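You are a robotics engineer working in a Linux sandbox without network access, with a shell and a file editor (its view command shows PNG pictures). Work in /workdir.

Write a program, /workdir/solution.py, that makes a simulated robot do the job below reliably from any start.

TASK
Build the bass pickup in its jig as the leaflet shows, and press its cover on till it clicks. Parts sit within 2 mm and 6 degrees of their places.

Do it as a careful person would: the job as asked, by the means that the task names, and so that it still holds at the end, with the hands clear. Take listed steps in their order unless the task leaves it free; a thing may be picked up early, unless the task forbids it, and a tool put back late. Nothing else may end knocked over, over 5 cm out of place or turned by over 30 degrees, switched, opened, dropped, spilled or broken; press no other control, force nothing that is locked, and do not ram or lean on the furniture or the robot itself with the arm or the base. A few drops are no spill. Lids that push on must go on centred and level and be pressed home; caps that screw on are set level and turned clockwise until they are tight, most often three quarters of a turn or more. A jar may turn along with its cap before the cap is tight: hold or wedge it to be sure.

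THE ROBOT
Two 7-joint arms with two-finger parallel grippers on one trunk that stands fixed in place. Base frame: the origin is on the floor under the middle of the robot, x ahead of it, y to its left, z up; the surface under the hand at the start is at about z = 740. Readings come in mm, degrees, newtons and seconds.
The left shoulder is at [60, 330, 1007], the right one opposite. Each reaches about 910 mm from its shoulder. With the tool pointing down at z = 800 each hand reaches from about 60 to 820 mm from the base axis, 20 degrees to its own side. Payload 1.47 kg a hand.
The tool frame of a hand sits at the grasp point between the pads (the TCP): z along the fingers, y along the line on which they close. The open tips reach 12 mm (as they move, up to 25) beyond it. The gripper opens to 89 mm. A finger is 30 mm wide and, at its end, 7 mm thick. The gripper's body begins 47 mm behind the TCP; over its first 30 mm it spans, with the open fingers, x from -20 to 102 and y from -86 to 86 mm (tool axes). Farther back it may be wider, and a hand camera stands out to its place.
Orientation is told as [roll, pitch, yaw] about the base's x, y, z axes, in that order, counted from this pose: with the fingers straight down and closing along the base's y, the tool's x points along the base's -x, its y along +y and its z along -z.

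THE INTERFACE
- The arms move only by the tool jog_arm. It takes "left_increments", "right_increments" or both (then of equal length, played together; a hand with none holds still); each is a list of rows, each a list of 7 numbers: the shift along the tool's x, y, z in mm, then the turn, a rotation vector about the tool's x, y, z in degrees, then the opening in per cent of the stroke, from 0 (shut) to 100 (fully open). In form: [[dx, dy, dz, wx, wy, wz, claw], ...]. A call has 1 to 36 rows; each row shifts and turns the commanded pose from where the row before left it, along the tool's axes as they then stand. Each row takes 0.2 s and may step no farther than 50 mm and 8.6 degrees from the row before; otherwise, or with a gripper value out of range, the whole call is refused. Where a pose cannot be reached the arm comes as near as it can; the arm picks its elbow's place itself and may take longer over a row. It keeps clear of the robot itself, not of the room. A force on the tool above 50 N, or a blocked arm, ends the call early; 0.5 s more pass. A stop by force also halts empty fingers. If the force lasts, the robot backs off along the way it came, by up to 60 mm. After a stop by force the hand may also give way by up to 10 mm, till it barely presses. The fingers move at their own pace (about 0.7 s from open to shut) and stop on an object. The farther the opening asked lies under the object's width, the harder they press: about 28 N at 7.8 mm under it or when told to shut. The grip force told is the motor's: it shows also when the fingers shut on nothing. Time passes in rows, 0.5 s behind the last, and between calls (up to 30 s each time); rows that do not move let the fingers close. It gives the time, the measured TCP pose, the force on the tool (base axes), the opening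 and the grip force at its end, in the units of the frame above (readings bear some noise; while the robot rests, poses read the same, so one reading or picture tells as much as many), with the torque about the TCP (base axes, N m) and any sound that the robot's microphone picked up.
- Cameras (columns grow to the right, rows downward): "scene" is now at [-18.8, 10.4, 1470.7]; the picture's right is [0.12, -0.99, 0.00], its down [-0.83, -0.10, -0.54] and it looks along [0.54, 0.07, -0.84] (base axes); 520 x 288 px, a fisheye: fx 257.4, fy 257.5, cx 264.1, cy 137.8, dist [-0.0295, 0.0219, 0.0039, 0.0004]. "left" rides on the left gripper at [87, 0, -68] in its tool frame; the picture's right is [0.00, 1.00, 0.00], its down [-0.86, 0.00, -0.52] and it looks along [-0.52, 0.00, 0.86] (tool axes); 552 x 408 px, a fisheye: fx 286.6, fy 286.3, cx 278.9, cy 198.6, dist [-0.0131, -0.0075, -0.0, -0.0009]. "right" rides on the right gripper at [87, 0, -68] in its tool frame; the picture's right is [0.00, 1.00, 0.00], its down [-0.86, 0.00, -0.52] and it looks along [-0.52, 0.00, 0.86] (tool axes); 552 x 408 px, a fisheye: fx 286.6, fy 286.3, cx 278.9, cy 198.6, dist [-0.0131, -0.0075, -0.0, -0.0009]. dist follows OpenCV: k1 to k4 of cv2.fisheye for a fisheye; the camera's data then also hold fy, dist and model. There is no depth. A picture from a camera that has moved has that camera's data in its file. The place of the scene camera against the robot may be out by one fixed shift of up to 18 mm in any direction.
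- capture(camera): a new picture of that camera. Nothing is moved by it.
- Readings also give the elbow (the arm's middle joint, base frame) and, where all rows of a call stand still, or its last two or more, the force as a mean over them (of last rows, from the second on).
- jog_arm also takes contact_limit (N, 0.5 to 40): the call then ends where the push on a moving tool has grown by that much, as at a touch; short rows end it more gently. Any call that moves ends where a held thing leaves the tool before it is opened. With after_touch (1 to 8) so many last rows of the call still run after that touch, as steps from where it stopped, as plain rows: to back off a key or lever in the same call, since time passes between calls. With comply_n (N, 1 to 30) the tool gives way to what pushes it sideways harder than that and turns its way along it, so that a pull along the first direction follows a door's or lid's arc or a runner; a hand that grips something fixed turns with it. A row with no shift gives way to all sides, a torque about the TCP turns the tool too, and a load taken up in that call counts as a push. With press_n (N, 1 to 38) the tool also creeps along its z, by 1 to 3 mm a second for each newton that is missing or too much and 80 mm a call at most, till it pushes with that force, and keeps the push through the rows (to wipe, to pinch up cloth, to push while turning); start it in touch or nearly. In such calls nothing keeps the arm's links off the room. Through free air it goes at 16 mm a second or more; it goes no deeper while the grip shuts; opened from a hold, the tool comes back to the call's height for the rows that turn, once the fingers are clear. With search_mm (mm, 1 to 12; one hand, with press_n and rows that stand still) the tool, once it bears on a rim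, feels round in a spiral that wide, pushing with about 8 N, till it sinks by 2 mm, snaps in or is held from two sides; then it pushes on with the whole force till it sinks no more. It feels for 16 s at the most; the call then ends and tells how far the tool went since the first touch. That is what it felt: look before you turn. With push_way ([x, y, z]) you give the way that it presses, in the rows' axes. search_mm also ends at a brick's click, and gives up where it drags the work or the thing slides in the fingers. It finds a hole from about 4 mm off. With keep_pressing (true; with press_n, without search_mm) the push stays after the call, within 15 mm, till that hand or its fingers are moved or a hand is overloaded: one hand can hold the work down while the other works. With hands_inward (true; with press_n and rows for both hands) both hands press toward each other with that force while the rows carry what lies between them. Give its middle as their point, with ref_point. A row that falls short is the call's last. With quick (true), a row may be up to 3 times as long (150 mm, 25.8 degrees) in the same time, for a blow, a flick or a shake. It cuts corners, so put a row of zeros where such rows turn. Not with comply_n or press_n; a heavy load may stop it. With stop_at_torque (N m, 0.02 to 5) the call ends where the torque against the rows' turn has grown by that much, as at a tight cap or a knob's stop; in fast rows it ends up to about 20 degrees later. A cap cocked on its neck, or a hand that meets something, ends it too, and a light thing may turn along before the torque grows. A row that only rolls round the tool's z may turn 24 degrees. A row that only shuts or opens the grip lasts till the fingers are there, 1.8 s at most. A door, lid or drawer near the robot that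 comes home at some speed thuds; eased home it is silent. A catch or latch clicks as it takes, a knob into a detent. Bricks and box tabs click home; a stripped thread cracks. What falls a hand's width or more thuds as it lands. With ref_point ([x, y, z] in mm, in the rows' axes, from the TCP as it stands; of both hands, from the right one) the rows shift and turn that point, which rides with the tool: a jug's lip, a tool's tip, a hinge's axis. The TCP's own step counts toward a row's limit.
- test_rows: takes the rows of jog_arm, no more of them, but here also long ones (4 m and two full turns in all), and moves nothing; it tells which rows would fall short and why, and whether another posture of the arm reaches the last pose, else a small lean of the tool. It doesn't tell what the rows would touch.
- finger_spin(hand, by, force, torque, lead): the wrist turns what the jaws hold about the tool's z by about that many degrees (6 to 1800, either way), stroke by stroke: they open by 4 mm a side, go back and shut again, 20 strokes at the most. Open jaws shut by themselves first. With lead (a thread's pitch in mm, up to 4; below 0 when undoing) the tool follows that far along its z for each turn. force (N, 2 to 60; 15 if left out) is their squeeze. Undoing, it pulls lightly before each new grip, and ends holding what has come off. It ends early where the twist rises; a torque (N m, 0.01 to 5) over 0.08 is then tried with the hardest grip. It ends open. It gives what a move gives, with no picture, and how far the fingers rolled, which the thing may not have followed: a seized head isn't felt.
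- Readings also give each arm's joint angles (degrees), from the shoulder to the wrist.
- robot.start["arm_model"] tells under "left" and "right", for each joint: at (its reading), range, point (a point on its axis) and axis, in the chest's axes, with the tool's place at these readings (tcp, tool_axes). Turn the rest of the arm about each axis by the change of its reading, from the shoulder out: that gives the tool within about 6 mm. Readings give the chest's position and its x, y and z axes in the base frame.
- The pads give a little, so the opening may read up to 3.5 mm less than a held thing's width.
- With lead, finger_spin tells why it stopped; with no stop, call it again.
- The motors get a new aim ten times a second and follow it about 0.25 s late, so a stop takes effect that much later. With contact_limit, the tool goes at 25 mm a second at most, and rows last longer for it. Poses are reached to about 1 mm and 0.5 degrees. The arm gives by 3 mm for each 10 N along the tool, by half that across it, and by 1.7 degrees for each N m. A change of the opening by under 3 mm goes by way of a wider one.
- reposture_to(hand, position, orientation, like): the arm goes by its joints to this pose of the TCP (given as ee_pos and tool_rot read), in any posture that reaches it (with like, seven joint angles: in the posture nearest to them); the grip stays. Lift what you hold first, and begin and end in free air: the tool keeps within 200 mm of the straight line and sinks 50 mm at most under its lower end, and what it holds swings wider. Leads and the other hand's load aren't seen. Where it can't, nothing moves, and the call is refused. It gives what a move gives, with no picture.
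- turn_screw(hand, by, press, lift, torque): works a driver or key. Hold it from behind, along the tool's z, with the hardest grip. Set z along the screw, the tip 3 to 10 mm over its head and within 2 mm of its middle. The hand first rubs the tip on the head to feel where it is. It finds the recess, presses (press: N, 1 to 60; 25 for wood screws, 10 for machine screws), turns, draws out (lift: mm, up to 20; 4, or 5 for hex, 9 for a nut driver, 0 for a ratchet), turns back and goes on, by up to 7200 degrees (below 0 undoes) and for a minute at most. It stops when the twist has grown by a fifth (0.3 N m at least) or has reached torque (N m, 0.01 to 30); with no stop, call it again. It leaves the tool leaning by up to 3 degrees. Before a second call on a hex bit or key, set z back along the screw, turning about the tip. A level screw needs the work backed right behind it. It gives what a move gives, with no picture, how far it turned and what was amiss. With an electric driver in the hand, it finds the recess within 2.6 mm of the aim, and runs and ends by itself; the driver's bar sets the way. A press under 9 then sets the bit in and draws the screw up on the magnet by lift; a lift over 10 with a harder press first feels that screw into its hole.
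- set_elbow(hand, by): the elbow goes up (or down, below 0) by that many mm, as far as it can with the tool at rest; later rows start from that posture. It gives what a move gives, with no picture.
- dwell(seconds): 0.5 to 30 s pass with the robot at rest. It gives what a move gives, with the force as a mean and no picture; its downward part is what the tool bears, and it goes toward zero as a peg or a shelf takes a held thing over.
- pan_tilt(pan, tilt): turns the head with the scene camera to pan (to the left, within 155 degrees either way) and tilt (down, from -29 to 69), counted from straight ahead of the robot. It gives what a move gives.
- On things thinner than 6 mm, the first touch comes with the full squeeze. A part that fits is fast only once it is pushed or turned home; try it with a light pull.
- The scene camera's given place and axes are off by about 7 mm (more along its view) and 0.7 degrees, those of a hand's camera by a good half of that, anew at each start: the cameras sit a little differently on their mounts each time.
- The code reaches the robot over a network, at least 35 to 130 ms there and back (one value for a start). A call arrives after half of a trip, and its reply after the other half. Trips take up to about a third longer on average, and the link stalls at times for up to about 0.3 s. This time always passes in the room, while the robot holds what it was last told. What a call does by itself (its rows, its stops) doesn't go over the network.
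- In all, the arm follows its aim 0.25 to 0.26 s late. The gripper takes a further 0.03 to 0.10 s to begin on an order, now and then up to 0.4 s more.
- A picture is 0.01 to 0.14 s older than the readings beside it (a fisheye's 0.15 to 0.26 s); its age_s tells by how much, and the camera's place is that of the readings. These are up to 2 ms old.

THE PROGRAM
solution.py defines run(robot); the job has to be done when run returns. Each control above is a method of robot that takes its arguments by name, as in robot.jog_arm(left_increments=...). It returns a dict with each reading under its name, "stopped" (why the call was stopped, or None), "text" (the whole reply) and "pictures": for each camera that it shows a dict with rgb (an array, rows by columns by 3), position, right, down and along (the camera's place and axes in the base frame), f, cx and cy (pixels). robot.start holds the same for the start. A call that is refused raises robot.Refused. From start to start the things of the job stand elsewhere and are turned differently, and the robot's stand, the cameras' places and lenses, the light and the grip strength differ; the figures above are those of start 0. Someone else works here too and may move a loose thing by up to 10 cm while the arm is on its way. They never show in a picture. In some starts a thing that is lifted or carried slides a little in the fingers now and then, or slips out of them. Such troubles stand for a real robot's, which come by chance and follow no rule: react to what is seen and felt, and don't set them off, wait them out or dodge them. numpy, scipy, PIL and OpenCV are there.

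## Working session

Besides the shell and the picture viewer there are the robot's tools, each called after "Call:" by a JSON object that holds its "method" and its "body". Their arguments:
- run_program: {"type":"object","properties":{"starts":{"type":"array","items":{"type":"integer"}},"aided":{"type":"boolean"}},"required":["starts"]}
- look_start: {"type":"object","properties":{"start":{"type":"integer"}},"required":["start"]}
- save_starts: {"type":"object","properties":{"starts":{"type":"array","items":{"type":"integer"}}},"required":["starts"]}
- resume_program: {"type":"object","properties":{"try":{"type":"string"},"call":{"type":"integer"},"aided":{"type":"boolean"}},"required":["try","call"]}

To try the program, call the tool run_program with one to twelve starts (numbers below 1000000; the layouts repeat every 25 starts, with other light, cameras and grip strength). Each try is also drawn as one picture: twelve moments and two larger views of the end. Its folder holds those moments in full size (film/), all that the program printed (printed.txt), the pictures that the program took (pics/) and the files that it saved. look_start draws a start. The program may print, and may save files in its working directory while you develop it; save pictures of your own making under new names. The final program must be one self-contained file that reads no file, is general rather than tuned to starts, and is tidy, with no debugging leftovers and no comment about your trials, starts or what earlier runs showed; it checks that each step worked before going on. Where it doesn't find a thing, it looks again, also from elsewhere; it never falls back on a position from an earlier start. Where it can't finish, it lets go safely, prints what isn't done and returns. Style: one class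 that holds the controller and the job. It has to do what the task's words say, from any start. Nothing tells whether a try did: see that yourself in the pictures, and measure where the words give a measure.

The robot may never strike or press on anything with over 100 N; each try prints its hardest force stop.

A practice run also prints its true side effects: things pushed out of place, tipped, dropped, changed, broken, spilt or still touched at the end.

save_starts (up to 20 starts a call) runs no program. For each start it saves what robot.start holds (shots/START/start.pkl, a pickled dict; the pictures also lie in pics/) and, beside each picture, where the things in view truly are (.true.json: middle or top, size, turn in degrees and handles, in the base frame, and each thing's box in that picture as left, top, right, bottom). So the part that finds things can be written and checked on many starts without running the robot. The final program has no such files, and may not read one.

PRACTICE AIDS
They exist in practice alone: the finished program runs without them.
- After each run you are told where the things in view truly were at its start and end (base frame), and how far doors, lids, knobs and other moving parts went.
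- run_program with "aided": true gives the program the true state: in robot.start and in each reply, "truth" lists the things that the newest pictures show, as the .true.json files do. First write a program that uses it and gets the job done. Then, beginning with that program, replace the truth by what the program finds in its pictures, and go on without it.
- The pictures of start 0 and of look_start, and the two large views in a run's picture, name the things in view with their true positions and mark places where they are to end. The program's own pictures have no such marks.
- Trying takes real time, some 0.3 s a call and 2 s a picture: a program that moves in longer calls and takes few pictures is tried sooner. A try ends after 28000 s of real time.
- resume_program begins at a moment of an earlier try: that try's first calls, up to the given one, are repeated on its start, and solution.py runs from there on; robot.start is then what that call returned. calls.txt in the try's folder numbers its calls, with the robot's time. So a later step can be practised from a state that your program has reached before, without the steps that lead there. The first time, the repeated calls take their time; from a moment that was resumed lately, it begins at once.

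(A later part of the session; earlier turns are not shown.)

```bash
cd /workdir; ls; wc -l src/*; python3 lg.py 039 | cut -c1-400 | head -120
```

```text
ba1.py
ba2.py
base.py
base2.py
built
crop.py
data.py
e1.py
e2.py
e3.py
e4.py
e5.py
e6.py
e7.py
ed.py
ef.py
fd.py
geo.py
head.tmp
hp.py
keep.pkl
lg.py
lg.sh
m1.py
m2.py
m3.py
m4.py
mc.py
mk.sh
mont.py
pics
pr.sh
runs
se.py
sh.py
shots
solution.py
src
src_v1
src_v2
src_v3
src_v4
src_v5
st.py
start0
t.py
t2.py
t3.py
t4.py
t5.py
t6.py
t7.py
t8.py
t9.py
v
vt.py
  106 src/a_head.py
  212 src/b_shapes.py
   24 src/c_init.py
  180 src/c_motion.py
  254 src/d_vision.py
   99 src/dev_bar.py
   75 src/dev_base.py
   33 src/dev_collect.py
   34 src/dev_drop.py
   13 src/dev_init.py
   94 src/dev_run.py
   23 src/dev_top.py
  221 src/e_plan.py
  339 src/f_job.py
    4 src/final.py
 1711 total
== 039_start150 push_home SEATED drag new coil(584,65,746,-95,0) SEATED 
  415 DROP pole new piece(692,119,774,132,0) found pole(692,118,762,0,0,0) SEATED new piece(605,17,745,-28,90) 
  741 DROP pole found fallen pole(606,17,741,-1,-4,62) put_down new piece(550,0,745,-44,90) found fallen pole(550,-1,740,0,0,47) put_down new piece(575,-1,752,72,0) SEATED new piece(587,147,745,146,90) 
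  1452 DROP pole found fallen pole(587,148,740,0,0,54) put_down found fallen pole(550,-1,740,0,0,46) put_down SEATED new piece(699,119,767,70,90) 
  2064 DROP pole found fallen pole(700,120,762,0,0,161) put_down found fallen pole(552,1,740,-1,-6,43) new piece(552,-1,745,-45,90) put_down SEATED
== 039_start151 push_home SEATED new coil(638,148,746,20,0) 238 !the coil is no longer where it was put_down new coil(575,-39,746,-90,0) SEATED 
  422 DROP pole found pole(687,-61,781,0,0,0) SEATED new piece(662,-143,745,115,90) 
  759 DROP pole new piece(663,-146,745,-66,90) 856 !the fingers missed the pole found NOTHING
== 039_start152 new basep(525,218,751,-142,0) 136 !the baseplate is no longer where it was SEATED push_home SEATED 
  392 DROP pole new piece(506,117,745,95,90) found fallen pole(507,117,740,0,0,5) new piece(507,119,745,85,90) 560 !the fingers missed the fallen pole found fallen pole(507,119,740,0,0,173) put_down new piece(400,-60,745,-135,90) found fallen pole(400,-61,741,0,4,136) put_down new piece(449,-87,752,138,180) SEATED new piece(588,70,773,129,180) SEATED 
  1076 DROP pole found pole(456,-48,740,0,0,0) SEATED 
  1261 DROP pole found pole(586,33,762,0,0,0) push_home new piece(586,70,773,129,180) SEATED 
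  1522 DROP pole new piece(695,-165,752,-48,0) SEATED
== 039_start153 push_home SEATED 
  325 DROP pole new piece(638,61,774,33,0) found pole(638,61,762,0,0,0) SEATED new piece(589,-46,767,-24,90) 
  541 DROP pole found fallen pole(589,-46,762,0,0,65) put_down new piece(500,100,745,45,90) found fallen pole(501,100,740,-1,8,135) 860 !the fingers met something beside the fallen pole found fallen pole(500,100,740,0,0,136) put_down new piece(636,1,773,68,180) SEATED 
  1166 DROP pole found pole(613,39,762,0,0,0) push_home SEATED 
  1432 DROP pole found pole(613,-19,762,0,0,0) push_home SEATED
== 039_start154 push_home SEATED drag new coil(728,251,746,-146,0) SEATED 
  389 DROP pole new piece(471,-48,745,60,90) found fallen pole(472,-48,740,0,0,150) put_down new piece(574,-19,752,-4,0) SEATED 
  775 DROP pole new piece(678,2,785,-27,90) found fallen pole(679,3,781,0,-5,61) put_down new piece(548,71,745,-135,90) found fallen pole(549,70,740,0,0,135) put_down new piece(574,-21,752,166,0) SEATED new piece(685,76,767,8,90) 
  1258 DROP pole found fallen pole(685,76,762,0,0,100) put_down new piece(551,69,745,45,90) found fallen pole(552,68,740,0,0,135) put_down new piece(576,11,752,58,0) SEATED 
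  1792 DROP pole found pole(663,-17,760,0,0,0) push_home SEATED
== 039_start155 push_home SEATED drag new coil(525,8,746,101,0) SEATED 
  395 DROP pole new piece(543,41,745,-81,90) found fallen pole(542,41,740,0,0,8) put_down new piece(525,-30,745,-46,90) found fallen pole(526,-29,740,0,0,45) put_down SEATED new piece(636,70,773,-83,180) SEATED new piece(586,106,767,-171,90) 
  886 DROP pole new piece(571,104,767,9,90) found fallen pole(570,105,762,0,0,99) put_down found fallen pole(526,-29,740,0,0,46) put_down new piece(526,0,752,50,0) SEATED 
  1372 DROP pole new piece(638,10,774,-49,0) found pole(638,10,762,0,0,0) SEATED 
  1643 DROP pole new piece(624,11,774,34,36) found pole(622,17,760,0,0,0) drag 1756 !the pole is out of the fingers' reach found NOTHING
== 039_start156 new basep(617,140,751,-8,0) 152 !the baseplate slipped out of the fingers found baseplate(617,140,740,0,0,173) SEATED push_home SEATED 
  473 DROP pole new piece(582,-10,774,-127,0) found pole(581,-11,762,0,0,0) SEATED 
  706 DROP pole new piece(625,-45,774,5,0) found pole(625,-45,762,0,0,0) SEATED new piece(662,-83,746,84,90) 
  948 DROP pole new piece(660,-95,745,-93,90) found fallen pole(660,-96,740,0,0,-2) put_down new piece(501,-20,745,-93,90) found fallen pole(502,-20,740,0,0,-3) put_down new piece(637,1,773,-175,180) SEATED 
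  1569 DROP pole found pole(614,-18,762,0,0,0) push_home SEATED
== 039_start157 push_home SEATED 
  320 DROP pole new piece(386,29,745,-53,90) found fallen pole(385,29,740,0,0,36) put_down new piece(424,-10,752,-78,0) SEATED 
  641 DROP pole new piece(578,53,768,-27,95) found fallen pole(578,53,763,1,-5,68) put_down new piece(451,-9,752,56,0) SEATED new piece(585,37,767,-1,91) 
  949 DROP pole found fallen pole(585,37,762,0,0,91) put_down new piece(450,-10,745,90,90) found fallen pole(450,-10,740,0,0,-180) new piece(515,5,745,89,90) 1274 !the fingers missed the fallen pole found fallen pole(516,5,740,0,0,0) put_down new piece(564,140,773,79,180) SEATED drag new piece(639,93,745,-97,90) found fallen pole(640,93,740,0,0,173) put_down found fallen pole(452,-10,740,0,0,1) ne
  2039 DROP pole found fallen pole(486,18,740,0,0,154) put_down found fallen pole(451,-8,740,0,0,0) put_down new piece(564,82,773,-103,180) SEATED
== 039_start158 push_home SEATED 
  328 DROP pole new piece(689,82,767,-2,91) found fallen pole(689,82,762,0,0,91) put_down new piece(500,70,745,135,90) found fallen pole(500,70,740,0,0,45) put_down new piece(525,71,752,-132,0) SEATED 
  825 DROP pole found pole(686,1,762,0,0,0) push_home SEATED new piece(678,65,768,14,95) 
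  1043 DROP pole found fallen pole(678,65,764,1,9,114) put_down new piece(549,69,745,44,90) found fallen pole(549,69,740,0,0,134) put_down new piece(576,40,752,57,0) SEATED new piece(659,80,767,-49,90) 
  1567 DROP pole new piece(649,110,745,-120,90) found fallen pole(650,109,741,1,4,149) put_down new piece(663,-19,773,98,180) SEATED
== 039_start159 drag new basep(753,252,751,93,0) SEATED push_home SEATED new coil(700,263,746,7,0) 353 !the coil is no longer where it was SEATED 
  461 DROP pole new piece(676,174,767,-115,90) found fallen pole(676,174,762,0,0,155) put_down new piece(550,-159,745,135,90) found fallen pole(550,-160,740,0,0,45) put_down new piece(577,18,752,101,180) SEATED new piece(633,84,767,136,90) 
  1029 DROP pole found NOTHING
== 039_start160 push_home SEATED new coil(696,281,746,169,0) 311 !the coil slipped out of the fingers SEATED 
  417 DROP pole new piece(600,160,745,36,90) found fallen pole(600,160,740,0,0,127) put_down new piece(551,-60,752,33,0) SEATED new piece(570,39,745,77,90) 818 !the pole slipped out of the fingers found fallen pole(570,41,739,-1,-4,175) put_down new piece(551,-61,745,91,90) found fallen pole(551,-61,740,0,0,0) put_down new piece(525,-61,752,73,0) SEATED 
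  1382 DROP pole new piece(659,82,785,-22,89) found NOTHING
== 039_start161 push_home SEATED new piece(621,56,745,101,92) 
  336 DROP pole new piece(618,136,745,-88,90) found fallen pole(618,136,740,0,0,2) put_down new piece(501,-11,752,159,0) SEATED 
  714 DROP pole new piece(637,-76,785,180,90) found NOTHING
```

```bash
cd /workdir; cat src/a_head* src/b_shapes* src/c_init*
```

```text
"""Builds the bass pickup in its jig: baseplate, ferrite bar, two coils, eight poles, cover.

Lengths are in mm and angles in degrees. A pose is a 4 x 4 matrix. A part's own frame has its origin
in the middle of its underside, x along its length and z up; the jig's lies in the floor of its pocket.
"""
from contextlib import suppress
from itertools import islice, product
from types import SimpleNamespace as Record

import cv2
import numpy as np
from numpy.linalg import inv, norm
from scipy.ndimage import gaussian_filter1d
from scipy.spatial.transform import Rotation

HANDS = ("left", "right")
SHOULDER = {"left": np.array([60., 330., 1007.]), "right": np.array([60., -330., 1007.])}
PARK = {"left": (380, 420, 1000), "right": (380, -420, 1000)}
PARK_JOINTS = (-16, -27, 0, 137, 0, 70, -16)
TABLE = 740.
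TRAVEL_Z = 855.                       # the TCP crosses the table no lower than this
REACH = 637.                          # from the shoulder to the wrist
STROKE = 88.5
STANDING = (4, 4, .4, .1, .1, 3)      # how well a standing thing's rough pose is known
GRIPPER_BODY = list(product((-20, 102), (-86, 86), [-47]))
BENCH = 500.                          # the work lies no farther than this to either side of the jig
# Views from all round a place: the camera's spot (x away from the shoulder), the tool's turn and its lean.
ROUND_VIEWS = [((25, 75, 135), 65, 0), ((-45, 10, 165), 80, 30), ((25, -75, 135), -65, 0), ((70, 0, 135), 0, 0)]
JIG_VIEWS = [((30, 0, 210), 0, 5), ROUND_VIEWS[0], ((-40, 0, 170), 0, 35), *ROUND_VIEWS[2:]]
PATIENCE = 12                         # tries at one part
SCATTER = np.diag([.5] * 3 + [np.radians(.2)] * 3) ** 2       # of the tool about its commanded pose
Setback = RuntimeError                # a step did not work out: the hands are freed and it is begun anew


def frame(xyz=(0, 0, 0), yaw=0., pitch=0., roll=0.):
    pose = np.eye(4)
    pose[:3, :3] = Rotation.from_euler("xyz", [roll, pitch, yaw], degrees=True).as_matrix()
    pose[:3, 3] = xyz
    return pose


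def tool(xyz, yaw, lean=0., roll=0.):
    """Tool pose as the readings tell it; a positive lean tips the fingers toward the camera's side."""
    return frame(xyz, yaw, lean, roll) @ np.diag([-1., 1., -1., 1.])


def twist(v):
    """The pose of a shift and a rotation vector (radians)."""
    pose = np.eye(4)
    pose[:3, :3] = Rotation.from_rotvec(v[3:]).as_matrix()
    pose[:3, 3] = v[:3]
    return pose


def untwist(pose):
    return np.r_[pose[:3, 3], Rotation.from_matrix(pose[:3, :3]).as_rotvec()]


def shifted(pose, by):
    return frame(by) @ pose


def raised(pose, dz):
    return shifted(pose, (0, 0, dz))


def lifted(pose, dz):
    """A tool pose, raised by dz along the planes of its pads."""
    up = np.cross(np.cross(pose[:3, 1], (0, 0, 1)), pose[:3, 1])
    return shifted(pose, up * dz / up[2])


def apply(pose, points):
    return np.asarray(points) @ pose[:3, :3].T + pose[:3, 3]


def heading(v):
    return np.degrees(np.arctan2(v[1], v[0]))


def wrap(angle, period=360.):
    return (angle + period / 2) % period - period / 2


def level(pose):
    return frame(pose[:3, 3], heading(pose[:3, 0]))


def apart(a, b):
    """Level distance between two poses."""
    return norm(a[:2, 3] - b[:2, 3])


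def tilt(pose):
    return np.degrees(np.arccos(np.clip(abs(pose[2, 2]), 0, 1)))


def passes(eye, points, box):
    """Which rays to some points (in the eye's frame) pass a box, given by two corners."""
    a, b = ((corner - eye[:3, 3]) / (points @ eye[:3, :3].T + 1e-9) for corner in np.array(box))
    return np.minimum(a, b).max(-1) > np.minimum(np.maximum(a, b).min(-1), .99)


def fingertip(opening):
    """How far the fingertips reach beyond the TCP at an opening."""
    return np.sqrt(55 ** 2 - (opening / 2 - 9) ** 2) - 29.9
# An edge model has a row for each edge point: place, normal, tangent, the change of colour along the
# normal (brighter, bluer, less grey), and the range of the cosine between normal and viewer in which it shows.
ALWAYS, NEVER, OUTLINE, FLANK, NEAR, FRONT = (-2, 2), (0, 0), (-2, -.02), (-.13, .13), (-.02, 2), (.35, 2)
BRIGHTER, BLUER, TINTED = np.eye(3)
OFF_BAR = BRIGHTER + .6 * TINTED
COLOUR_AXES = np.array([[.35, .45, .2], [-1, 0, 1]])
POLE_GRID = [(x, y) for y in (11.5, -11.5) for x in (-28.5, -9.5, 9.5, 28.5)]


def line(a, b, normal, colour, shows=ALWAYS, spacing=2.5):
    length = norm(np.subtract(b, a))
    points = np.linspace(a, b, int(length / spacing) + 2)
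    return np.c_[points, np.tile(np.r_[normal, np.subtract(b, a) / length, colour, shows], (len(points), 1))]


def rectangle(length, width, z, colour, shows=ALWAYS, x=0., y=0., corner=2.):
    a, b = length / 2, width / 2
    return np.vstack([side for s in (-1, 1) for side in (
        line((x + corner - a, y + s * b, z), (x + a - corner, y + s * b, z), (0, s, 0), colour, shows),
        line((x + s * a, y + corner - b, z), (x + s * a, y + b - corner, z), (s, 0, 0), colour, shows, 1.5))])


def ring(x, y, z, radius, colour, shows=ALWAYS, count=16, arc=(0, 360)):
    angles = np.radians(np.interp(np.arange(count) + .5, (0, count), arc))
    normals = np.c_[np.cos(angles), np.sin(angles), 0 * angles]
    return np.c_[normals * radius + (x, y, z), normals, np.cross((0, 0, 1), normals),
                 np.tile(np.r_[colour, shows], (count, 1))]


def flanks(x, y, heights, radius, colour):
    edges = np.vstack([ring(x, y, z, radius, colour, FLANK, 24) for z in heights])
    edges[:, 6:9] = 0, 0, 1
    return edges


def shape(size, face, warmth, least, *edges, yaws=range(0, 180, 5), spread=STANDING):
    """A thing is sought at the given yaws by the edges at the height face, and must score at least least.

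    warmth is how much warmer than the table's that face's colour is. Edges that never show mark obstacles.
    """
    edges = np.vstack(edges)
    top = list(product(*[np.arange(5 - side / 2, side / 2 - 3, 5) for side in size[:2]], [face]))
    return Record(size=np.array(size), face=face, warmth=warmth, least=least, yaws=yaws, spread=spread,
                  corners=np.array(list(product((-.5, .5), (-.5, .5), (0, 1)))) * size,
                  solid=np.vstack([edges[:, :3], *top]), edges=edges[edges[:, -2] < edges[:, -1]])


COPPER, WOOD, CREAM, GREY = 2.4, 2.15, 1.3, .83
CIRCLE = ring(0, 0, 0, 1, BLUER, count=24)[:, :2]
POSTS = list(product((-38.5, 38.5), (-11.5, 11.5)))
SHAPES = {
    "jig": shape(
        (150, 100, 3), 3, None, .45,
        rectangle(93.7, 49.5, 3, BRIGHTER),
        rectangle(72.2, 14, 3.3, -.6 * BRIGHTER - .8 * BLUER, y=-43.3),
        rectangle(149.7, 99.7, 2.5, BLUER, OUTLINE, y=-6.1, corner=7),
        rectangle(150, 100, 3, BLUER, NEVER, y=-6), yaws=range(-132, -47, 4), spread=(12, 12, 5, 1, 1, 8)),
    "leaflet": shape(
        (420, 0, 265), 0, None, .2,
        line((-207, 0, 0), (207, 0, 0), (0, -1, 0), BLUER - BRIGHTER, spacing=5),
        *[line((s * 210, 1, 2), (s * 210, 38, 82), (s, 0, 0), BLUER - BRIGHTER) for s in (-1, 1)],
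        *[line((-215, .46 * z - 6, z), (215, .46 * z - 6, z), (0, -1, 0), BLUER, NEVER, 12) for z in range(0, 270, 15)],
        yaws=range(-120, -59, 2), spread=(16, 16, .4, .4, .4, 12)),
    "holder": shape((150, 76, 14), 14, WOOD, .55, rectangle(149.5, 75.5, 14, BLUER, OUTLINE, corner=5)),
    "rest": shape(
        (96, 44, 14), 4, WOOD, .65,
        rectangle(95.7, 43.7, 4.5, BLUER, OUTLINE, corner=4),
        *[rectangle(7, 30, 14, BLUER, NEVER, x=x) for x in (-21, 21)]),
    "baseplate": shape(
        (92, 48, 21), 5, GREY, .38,
        *[ring(x, y, 5, 5.45, BRIGHTER, count=13, arc=np.sign(y) * np.array((-55, 235))) for x, y in POLE_GRID],
        *[line((x - 4, s * 6.1, 5), (x + 4, s * 6.1, 5), (0, s, 0), BRIGHTER) for x in (-19, 0, 19) for s in (-1, 1)],
        *[line((s * 34.8, -4, 5), (s * 34.8, 4, 5), (s, 0, 0), BRIGHTER, spacing=1.2) for s in (-1, 1)],
        *[line((-41, s * 23.4, 7.7), (41, s * 23.4, 7.7), (0, s, 0), BLUER, OUTLINE) for s in (-1, 1)],
        *[line((s * 45.7, -16, 5), (s * 45.7, 16, 5), (s, 0, 0), BLUER, OUTLINE) for s in (-1, 1)],
        *[flanks(x, y, range(9, 19, 2), 2.1, BLUER) for x, y in POSTS],
        *[ring(x, y, 21, 1.5, BLUER, NEVER, 4) for x, y in POSTS], rectangle(92, 48, 8, BLUER, NEVER)),
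    "bar": shape(
        (68, 11, 6), 6, GREY, .45,
        rectangle(68, 11.2, 6, OFF_BAR, OUTLINE, corner=1.5), rectangle(68, 11.2, .3, OFF_BAR, NEAR, corner=1.5)),
    "fallen bar": shape(
        (68, 6, 11), 11, GREY, .45,
        rectangle(68, 6.2, 11, OFF_BAR, OUTLINE, corner=1), rectangle(68, 6.2, .3, OFF_BAR, NEAR, corner=1)),
    "fallen coil": shape(
        (86, 13, 22), 22, COPPER, .45,
        *[line((-31, s * 4.7, z), (31, s * 4.7, z), (0, s, 0), -BRIGHTER, shows)
          for s in (-1, 1) for z, shows in ((21, OUTLINE), (22, NEAR))],
        *[line((32 * np.sign(x) + 10 * x, -3, 11 + 10 * z), (32 * np.sign(x) + 10 * x, 3, 11 + 10 * z), (x, 0, z),
               .5 * BLUER, FLANK, 1.5) for x, z in CIRCLE],
        rectangle(86, 13, 20, BLUER, NEVER)),
    "coil": shape(
        (86, 22, 13), 13, GREY, .36,
        *[ring(x, 0, 13, 5.05, BRIGHTER) for x, _ in POLE_GRID[:4]],
        *[ring(x, 0, 13, 2.1, BRIGHTER, count=8) for x in (-38.5, 38.5)],
        *[line((-31, s * 11, 13), (31, s * 11, 13), (0, s, 0), .6 * (BLUER + BRIGHTER), OUTLINE) for s in (-1, 1)],
        *[ring(s * 32, 0, 13, 11, .6 * (BLUER + BRIGHTER), OUTLINE, 12, (-90 * s, 180 - 90 * s)) for s in (-1, 1)]),
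    "pole": shape(
        (9.5, 9.5, 24), 24, GREY, .5,
        ring(0, 0, 23.8, 3.75, -BRIGHTER, count=24), ring(0, 0, 23.5, 4.75, BRIGHTER, NEVER),
        flanks(0, 0, range(3, 18, 3), 4.8, BRIGHTER), ring(0, 0, .8, 4.7, BRIGHTER, FRONT, 24), yaws=[0]),
    "fallen pole": shape(
        (24, 9.5, 9.5), 7, GREY, .5,
        rectangle(23, 4.6, 7, -BRIGHTER, corner=1), rectangle(24, 9.5, 5, BLUER, NEVER, corner=0),
        rectangle(24, 2, 9.5, BLUER, NEVER, corner=0)),
    "cover": shape(
        (97, 53, 20), 20, CREAM, .5,
        *[ring(x, y, 20, 5.25, BRIGHTER) for x, y in POLE_GRID],
        rectangle(97, 53, 19.7, -BRIGHTER, OUTLINE, corner=6), rectangle(97, 53, 20, BRIGHTER, NEVER)),
}
# The edges that show away from the table: in the fingers, and in the jig.
HELD = {kind: model.edges[(model.edges[:, -1] > 0) | (model.edges[:, 10] <= 0)] for kind, model in SHAPES.items()}
SEATED = dict(HELD, pole=ring(0, 0, 23.8, 3.75, -BRIGHTER, count=24))
HELD["pole"] = np.vstack([ring(0, 0, .8, 4.7, BRIGHTER, FRONT, 48), flanks(0, 0, range(2, 5), 4.75, BRIGHTER)])
HELD["bar"] = np.vstack([
    line((s * 34, -4, z), (s * 34, 4, z), (s, 0, 0), colour, shows, .8) for s in (-1, 1)
    for z, colour, shows in ((6, BRIGHTER, OUTLINE), (6, -BRIGHTER, FRONT), (.3, BRIGHTER, FRONT))])
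SEATED["bar"] = np.vstack([rectangle(68, 11.2, 6, OFF_BAR, OUTLINE, corner=1.5),
                           rectangle(69, 12, 3, BRIGHTER, NEAR, corner=1.5)])
# The ways that a part may look from close by: a pole's top may mirror the dark gripper and its foot may be hidden.
LOOKS = {kind: [model.edges, SEATED[kind]] for kind, model in SHAPES.items()}
LOOKS["pole"].insert(1, np.vstack([ring(0, 0, 23.5, 4.4, BLUER, count=24), SHAPES["pole"].edges[24:]]))
LOOKS["fallen pole"] = [np.vstack(
    [line((-10, 4.6 * y, 4.75 + 4.6 * z), (10, 4.6 * y, 4.75 + 4.6 * z), (0, y, z), colour, FLANK) for y, z in CIRCLE]
    + [line((s * 11.8, -2.5, 8.7), (s * 11.8, 2.5, 8.7), (s, 0, 0), .6 * (TINTED - BRIGHTER), spacing=1.2)
       for s in (-1, 1)]) for colour in (TINTED, .4 * TINTED - BRIGHTER)]
# The outlines by which a part that may lie anyhow is sought: a fallen pole gleams, or is bright on a coil.
HINTS = {kind: [edges] for kind, edges in SEATED.items()}
HINTS["fallen pole"].append(rectangle(24, 9.5, 5, .4 * TINTED - BRIGHTER, corner=1))
# How well the rough pose of a part that may lie anyhow is known.
ASTRAY = {kind: (4, 4, 8, .1, .1, 6) if "fallen" in kind else (4, 4, 8, 6, 6, 4) for kind in SHAPES}
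ASTRAY.update({"pole": (3, 3, 8, .1, .1, .1), "bar": (4, 4, 8, .1, 6, 4), "fallen pole": (4, 4, 8, .1, 6, 6)})


def handling(tips, entry=0, caught=0, sunk=0, floor=0, shifts=(0, 9, -9, 18, -18), leans=(0,), across=(0,),
             turns=(0, 180)):
    """The fingertips grip tips over a part's underside: shifted off its middle, leaning, and across it at a yaw.

    Coming down into the jig it may first touch at the height entry; under caught it can no longer stray,
    and under sunk it is surely in. The fingers go no lower than floor. After any of turns it is the same.
    """
    return Record(tips=tips, entry=entry, caught=caught, sunk=sunk, floor=floor, shifts=shifts, leans=leans,
                  across=across, turns=turns)


PARTS = {
    "baseplate": handling((3.2, 4.5), 3, 2.3, 1.6),
    "bar": handling((1.7,), 5, 5, 4.2, shifts=(0, 9, -9, 14, -14, 20, -20), across=(0, 90)),
    "coil": handling((6, 8.5), 21, 18.5, 17.5),
    "pole": handling((15, 17), 21, 17.5, 15, 27, (0, 5, -5, 9, -9, 12, -12), (0, 10, 20, 28), turns=range(0, 360, 15)),
    "cover": handling((7, 10), 26, 7.5, 6.3),
    "fallen bar": handling((6.5,), shifts=(0, 9, -9, 14, -14, 20, -20), across=(0, 90)),
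    "fallen coil": handling((10, 15)),
    "fallen pole": handling((1.5, 2.8), shifts=(0, 6, -6, 11.5, -11.5, 14.5, -14.5, 19, -19), leans=(0, 12, 24),
                            across=(0, 90)),
}
# A fallen pole is gripped near one end with the fingers leaning far over, and is then swung upright.
RIGHTING = inv(tool((5, 0, .3), 0, 63) @ frame((15, 0, -fingertip(9.5))))
UPRIGHT = frame((-12, 0, 4.75), pitch=90)
ON_EDGE = ("fallen bar", "fallen coil")
ASLANT = frame((0, 0, 5), roll=38)
# The leaflet's order, with each part's seat over the pocket's floor.
STEPS = ([("baseplate", (0, 0, 0)), ("bar", (0, 0, 2)), ("coil", (0, 11.5, 8)), ("coil", (0, -11.5, 8))]
         + [("pole", (x, y, 2)) for x, y in POLE_GRID] + [("cover", (0, 0, 5))])
JIG_FLOOR = 19.                       # over the table
# Where, in turn, a part is tried round its seat.
FEELING = [(0, 0), (0, 0)] + [(r * x, .7 * r * y) for r in (1, 2)
                              for x, y in ((1, 0), (-1, 0), (0, 1), (0, -1), (1, 1), (-1, -1), (1, -1), (-1, 1))]
# A part that is slid home is moved about its seat like this.
WIGGLE = [frame((x, y, 0), yaw) for x, y, yaw in (
    (0, 0, 0), (2.5, 0, 0), (-2.5, 0, 0), (0, 2, 0), (0, -2, 0),
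    (0, 0, 4), (0, 0, -4), (2, 1, 0), (-2, -1, 0), (0, 0, 0))]


def thing(kind, pose, astray=False):
    return Record(kind=kind, pose=pose, astray=astray)


def unrolled(item):
    """A part's pose once it is turned about its length till it is level across."""
    middle = frame((0, 0, SHAPES[item.kind].face / 2))
    pose = item.pose @ middle
    return frame(pose[:3, 3], heading(pose[:3, 0]), -np.degrees(np.arcsin(pose[2, 0]))) @ inv(middle)


def grip_width(kind, held):
    return SHAPES[kind].size[np.argmax(abs(held[1, :3]))]


def corners_of(item):
    return apply(item.pose, SHAPES[item.kind].corners)


def points_of(things):
    return np.vstack([apply(item.pose, SHAPES[item.kind].solid) for item in things])


def face_of(item):
    """The middle of a thing's upper face."""
    return item.pose @ frame((0, 0, SHAPES[item.kind].face))


def body(item):
    """The middle of a thing's footprint, and its size."""
    return item.pose @ frame((0, -6 * (item.kind == "jig"), 0)), SHAPES[item.kind].size


def beside(item, points):
    """How far points lie outside a thing's footprint."""
    pose, size = body(item)
    return (abs(apply(inv(pose), points)[..., :2]) - size[:2] / 2).max(-1)


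class PickupBuilder:
    def __init__(self, robot):
        self.robot = robot
        self.readings = dict(robot.start)
        self.heard = ""
        self.aim, self.doubt, self.mount = {}, {}, {}
        self.claw = {hand: 100. for hand in HANDS}
        self.parked = {hand: False for hand in HANDS}
        self.jig = {}                 # as each arm reckons it
        self.things = []              # all that stands on the table
        self.todo = list(STEPS)
        self.built = []               # the seated parts, in the jig's frame
        self.load = None              # the part in the fingers: its kind, the hand, its pose in the tool's frame
        self.lost = np.eye(4)         # where a part was last reached for or held
        self.tries = 0                # at the present part
        self.chance = np.random.default_rng(0)
        self.surveyed = []            # the views of the last survey
        for hand in HANDS:
            self.forget_aim(hand, 1)
            picture = robot.start["pictures"][hand]
            camera, axes = frame(picture["position"]), np.c_[picture["right"], picture["down"], picture["along"]]
            camera[:3, :3] = Rotation.from_matrix(axes).as_matrix()
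            self.mount[hand] = inv(self.pose(hand)) @ camera
```

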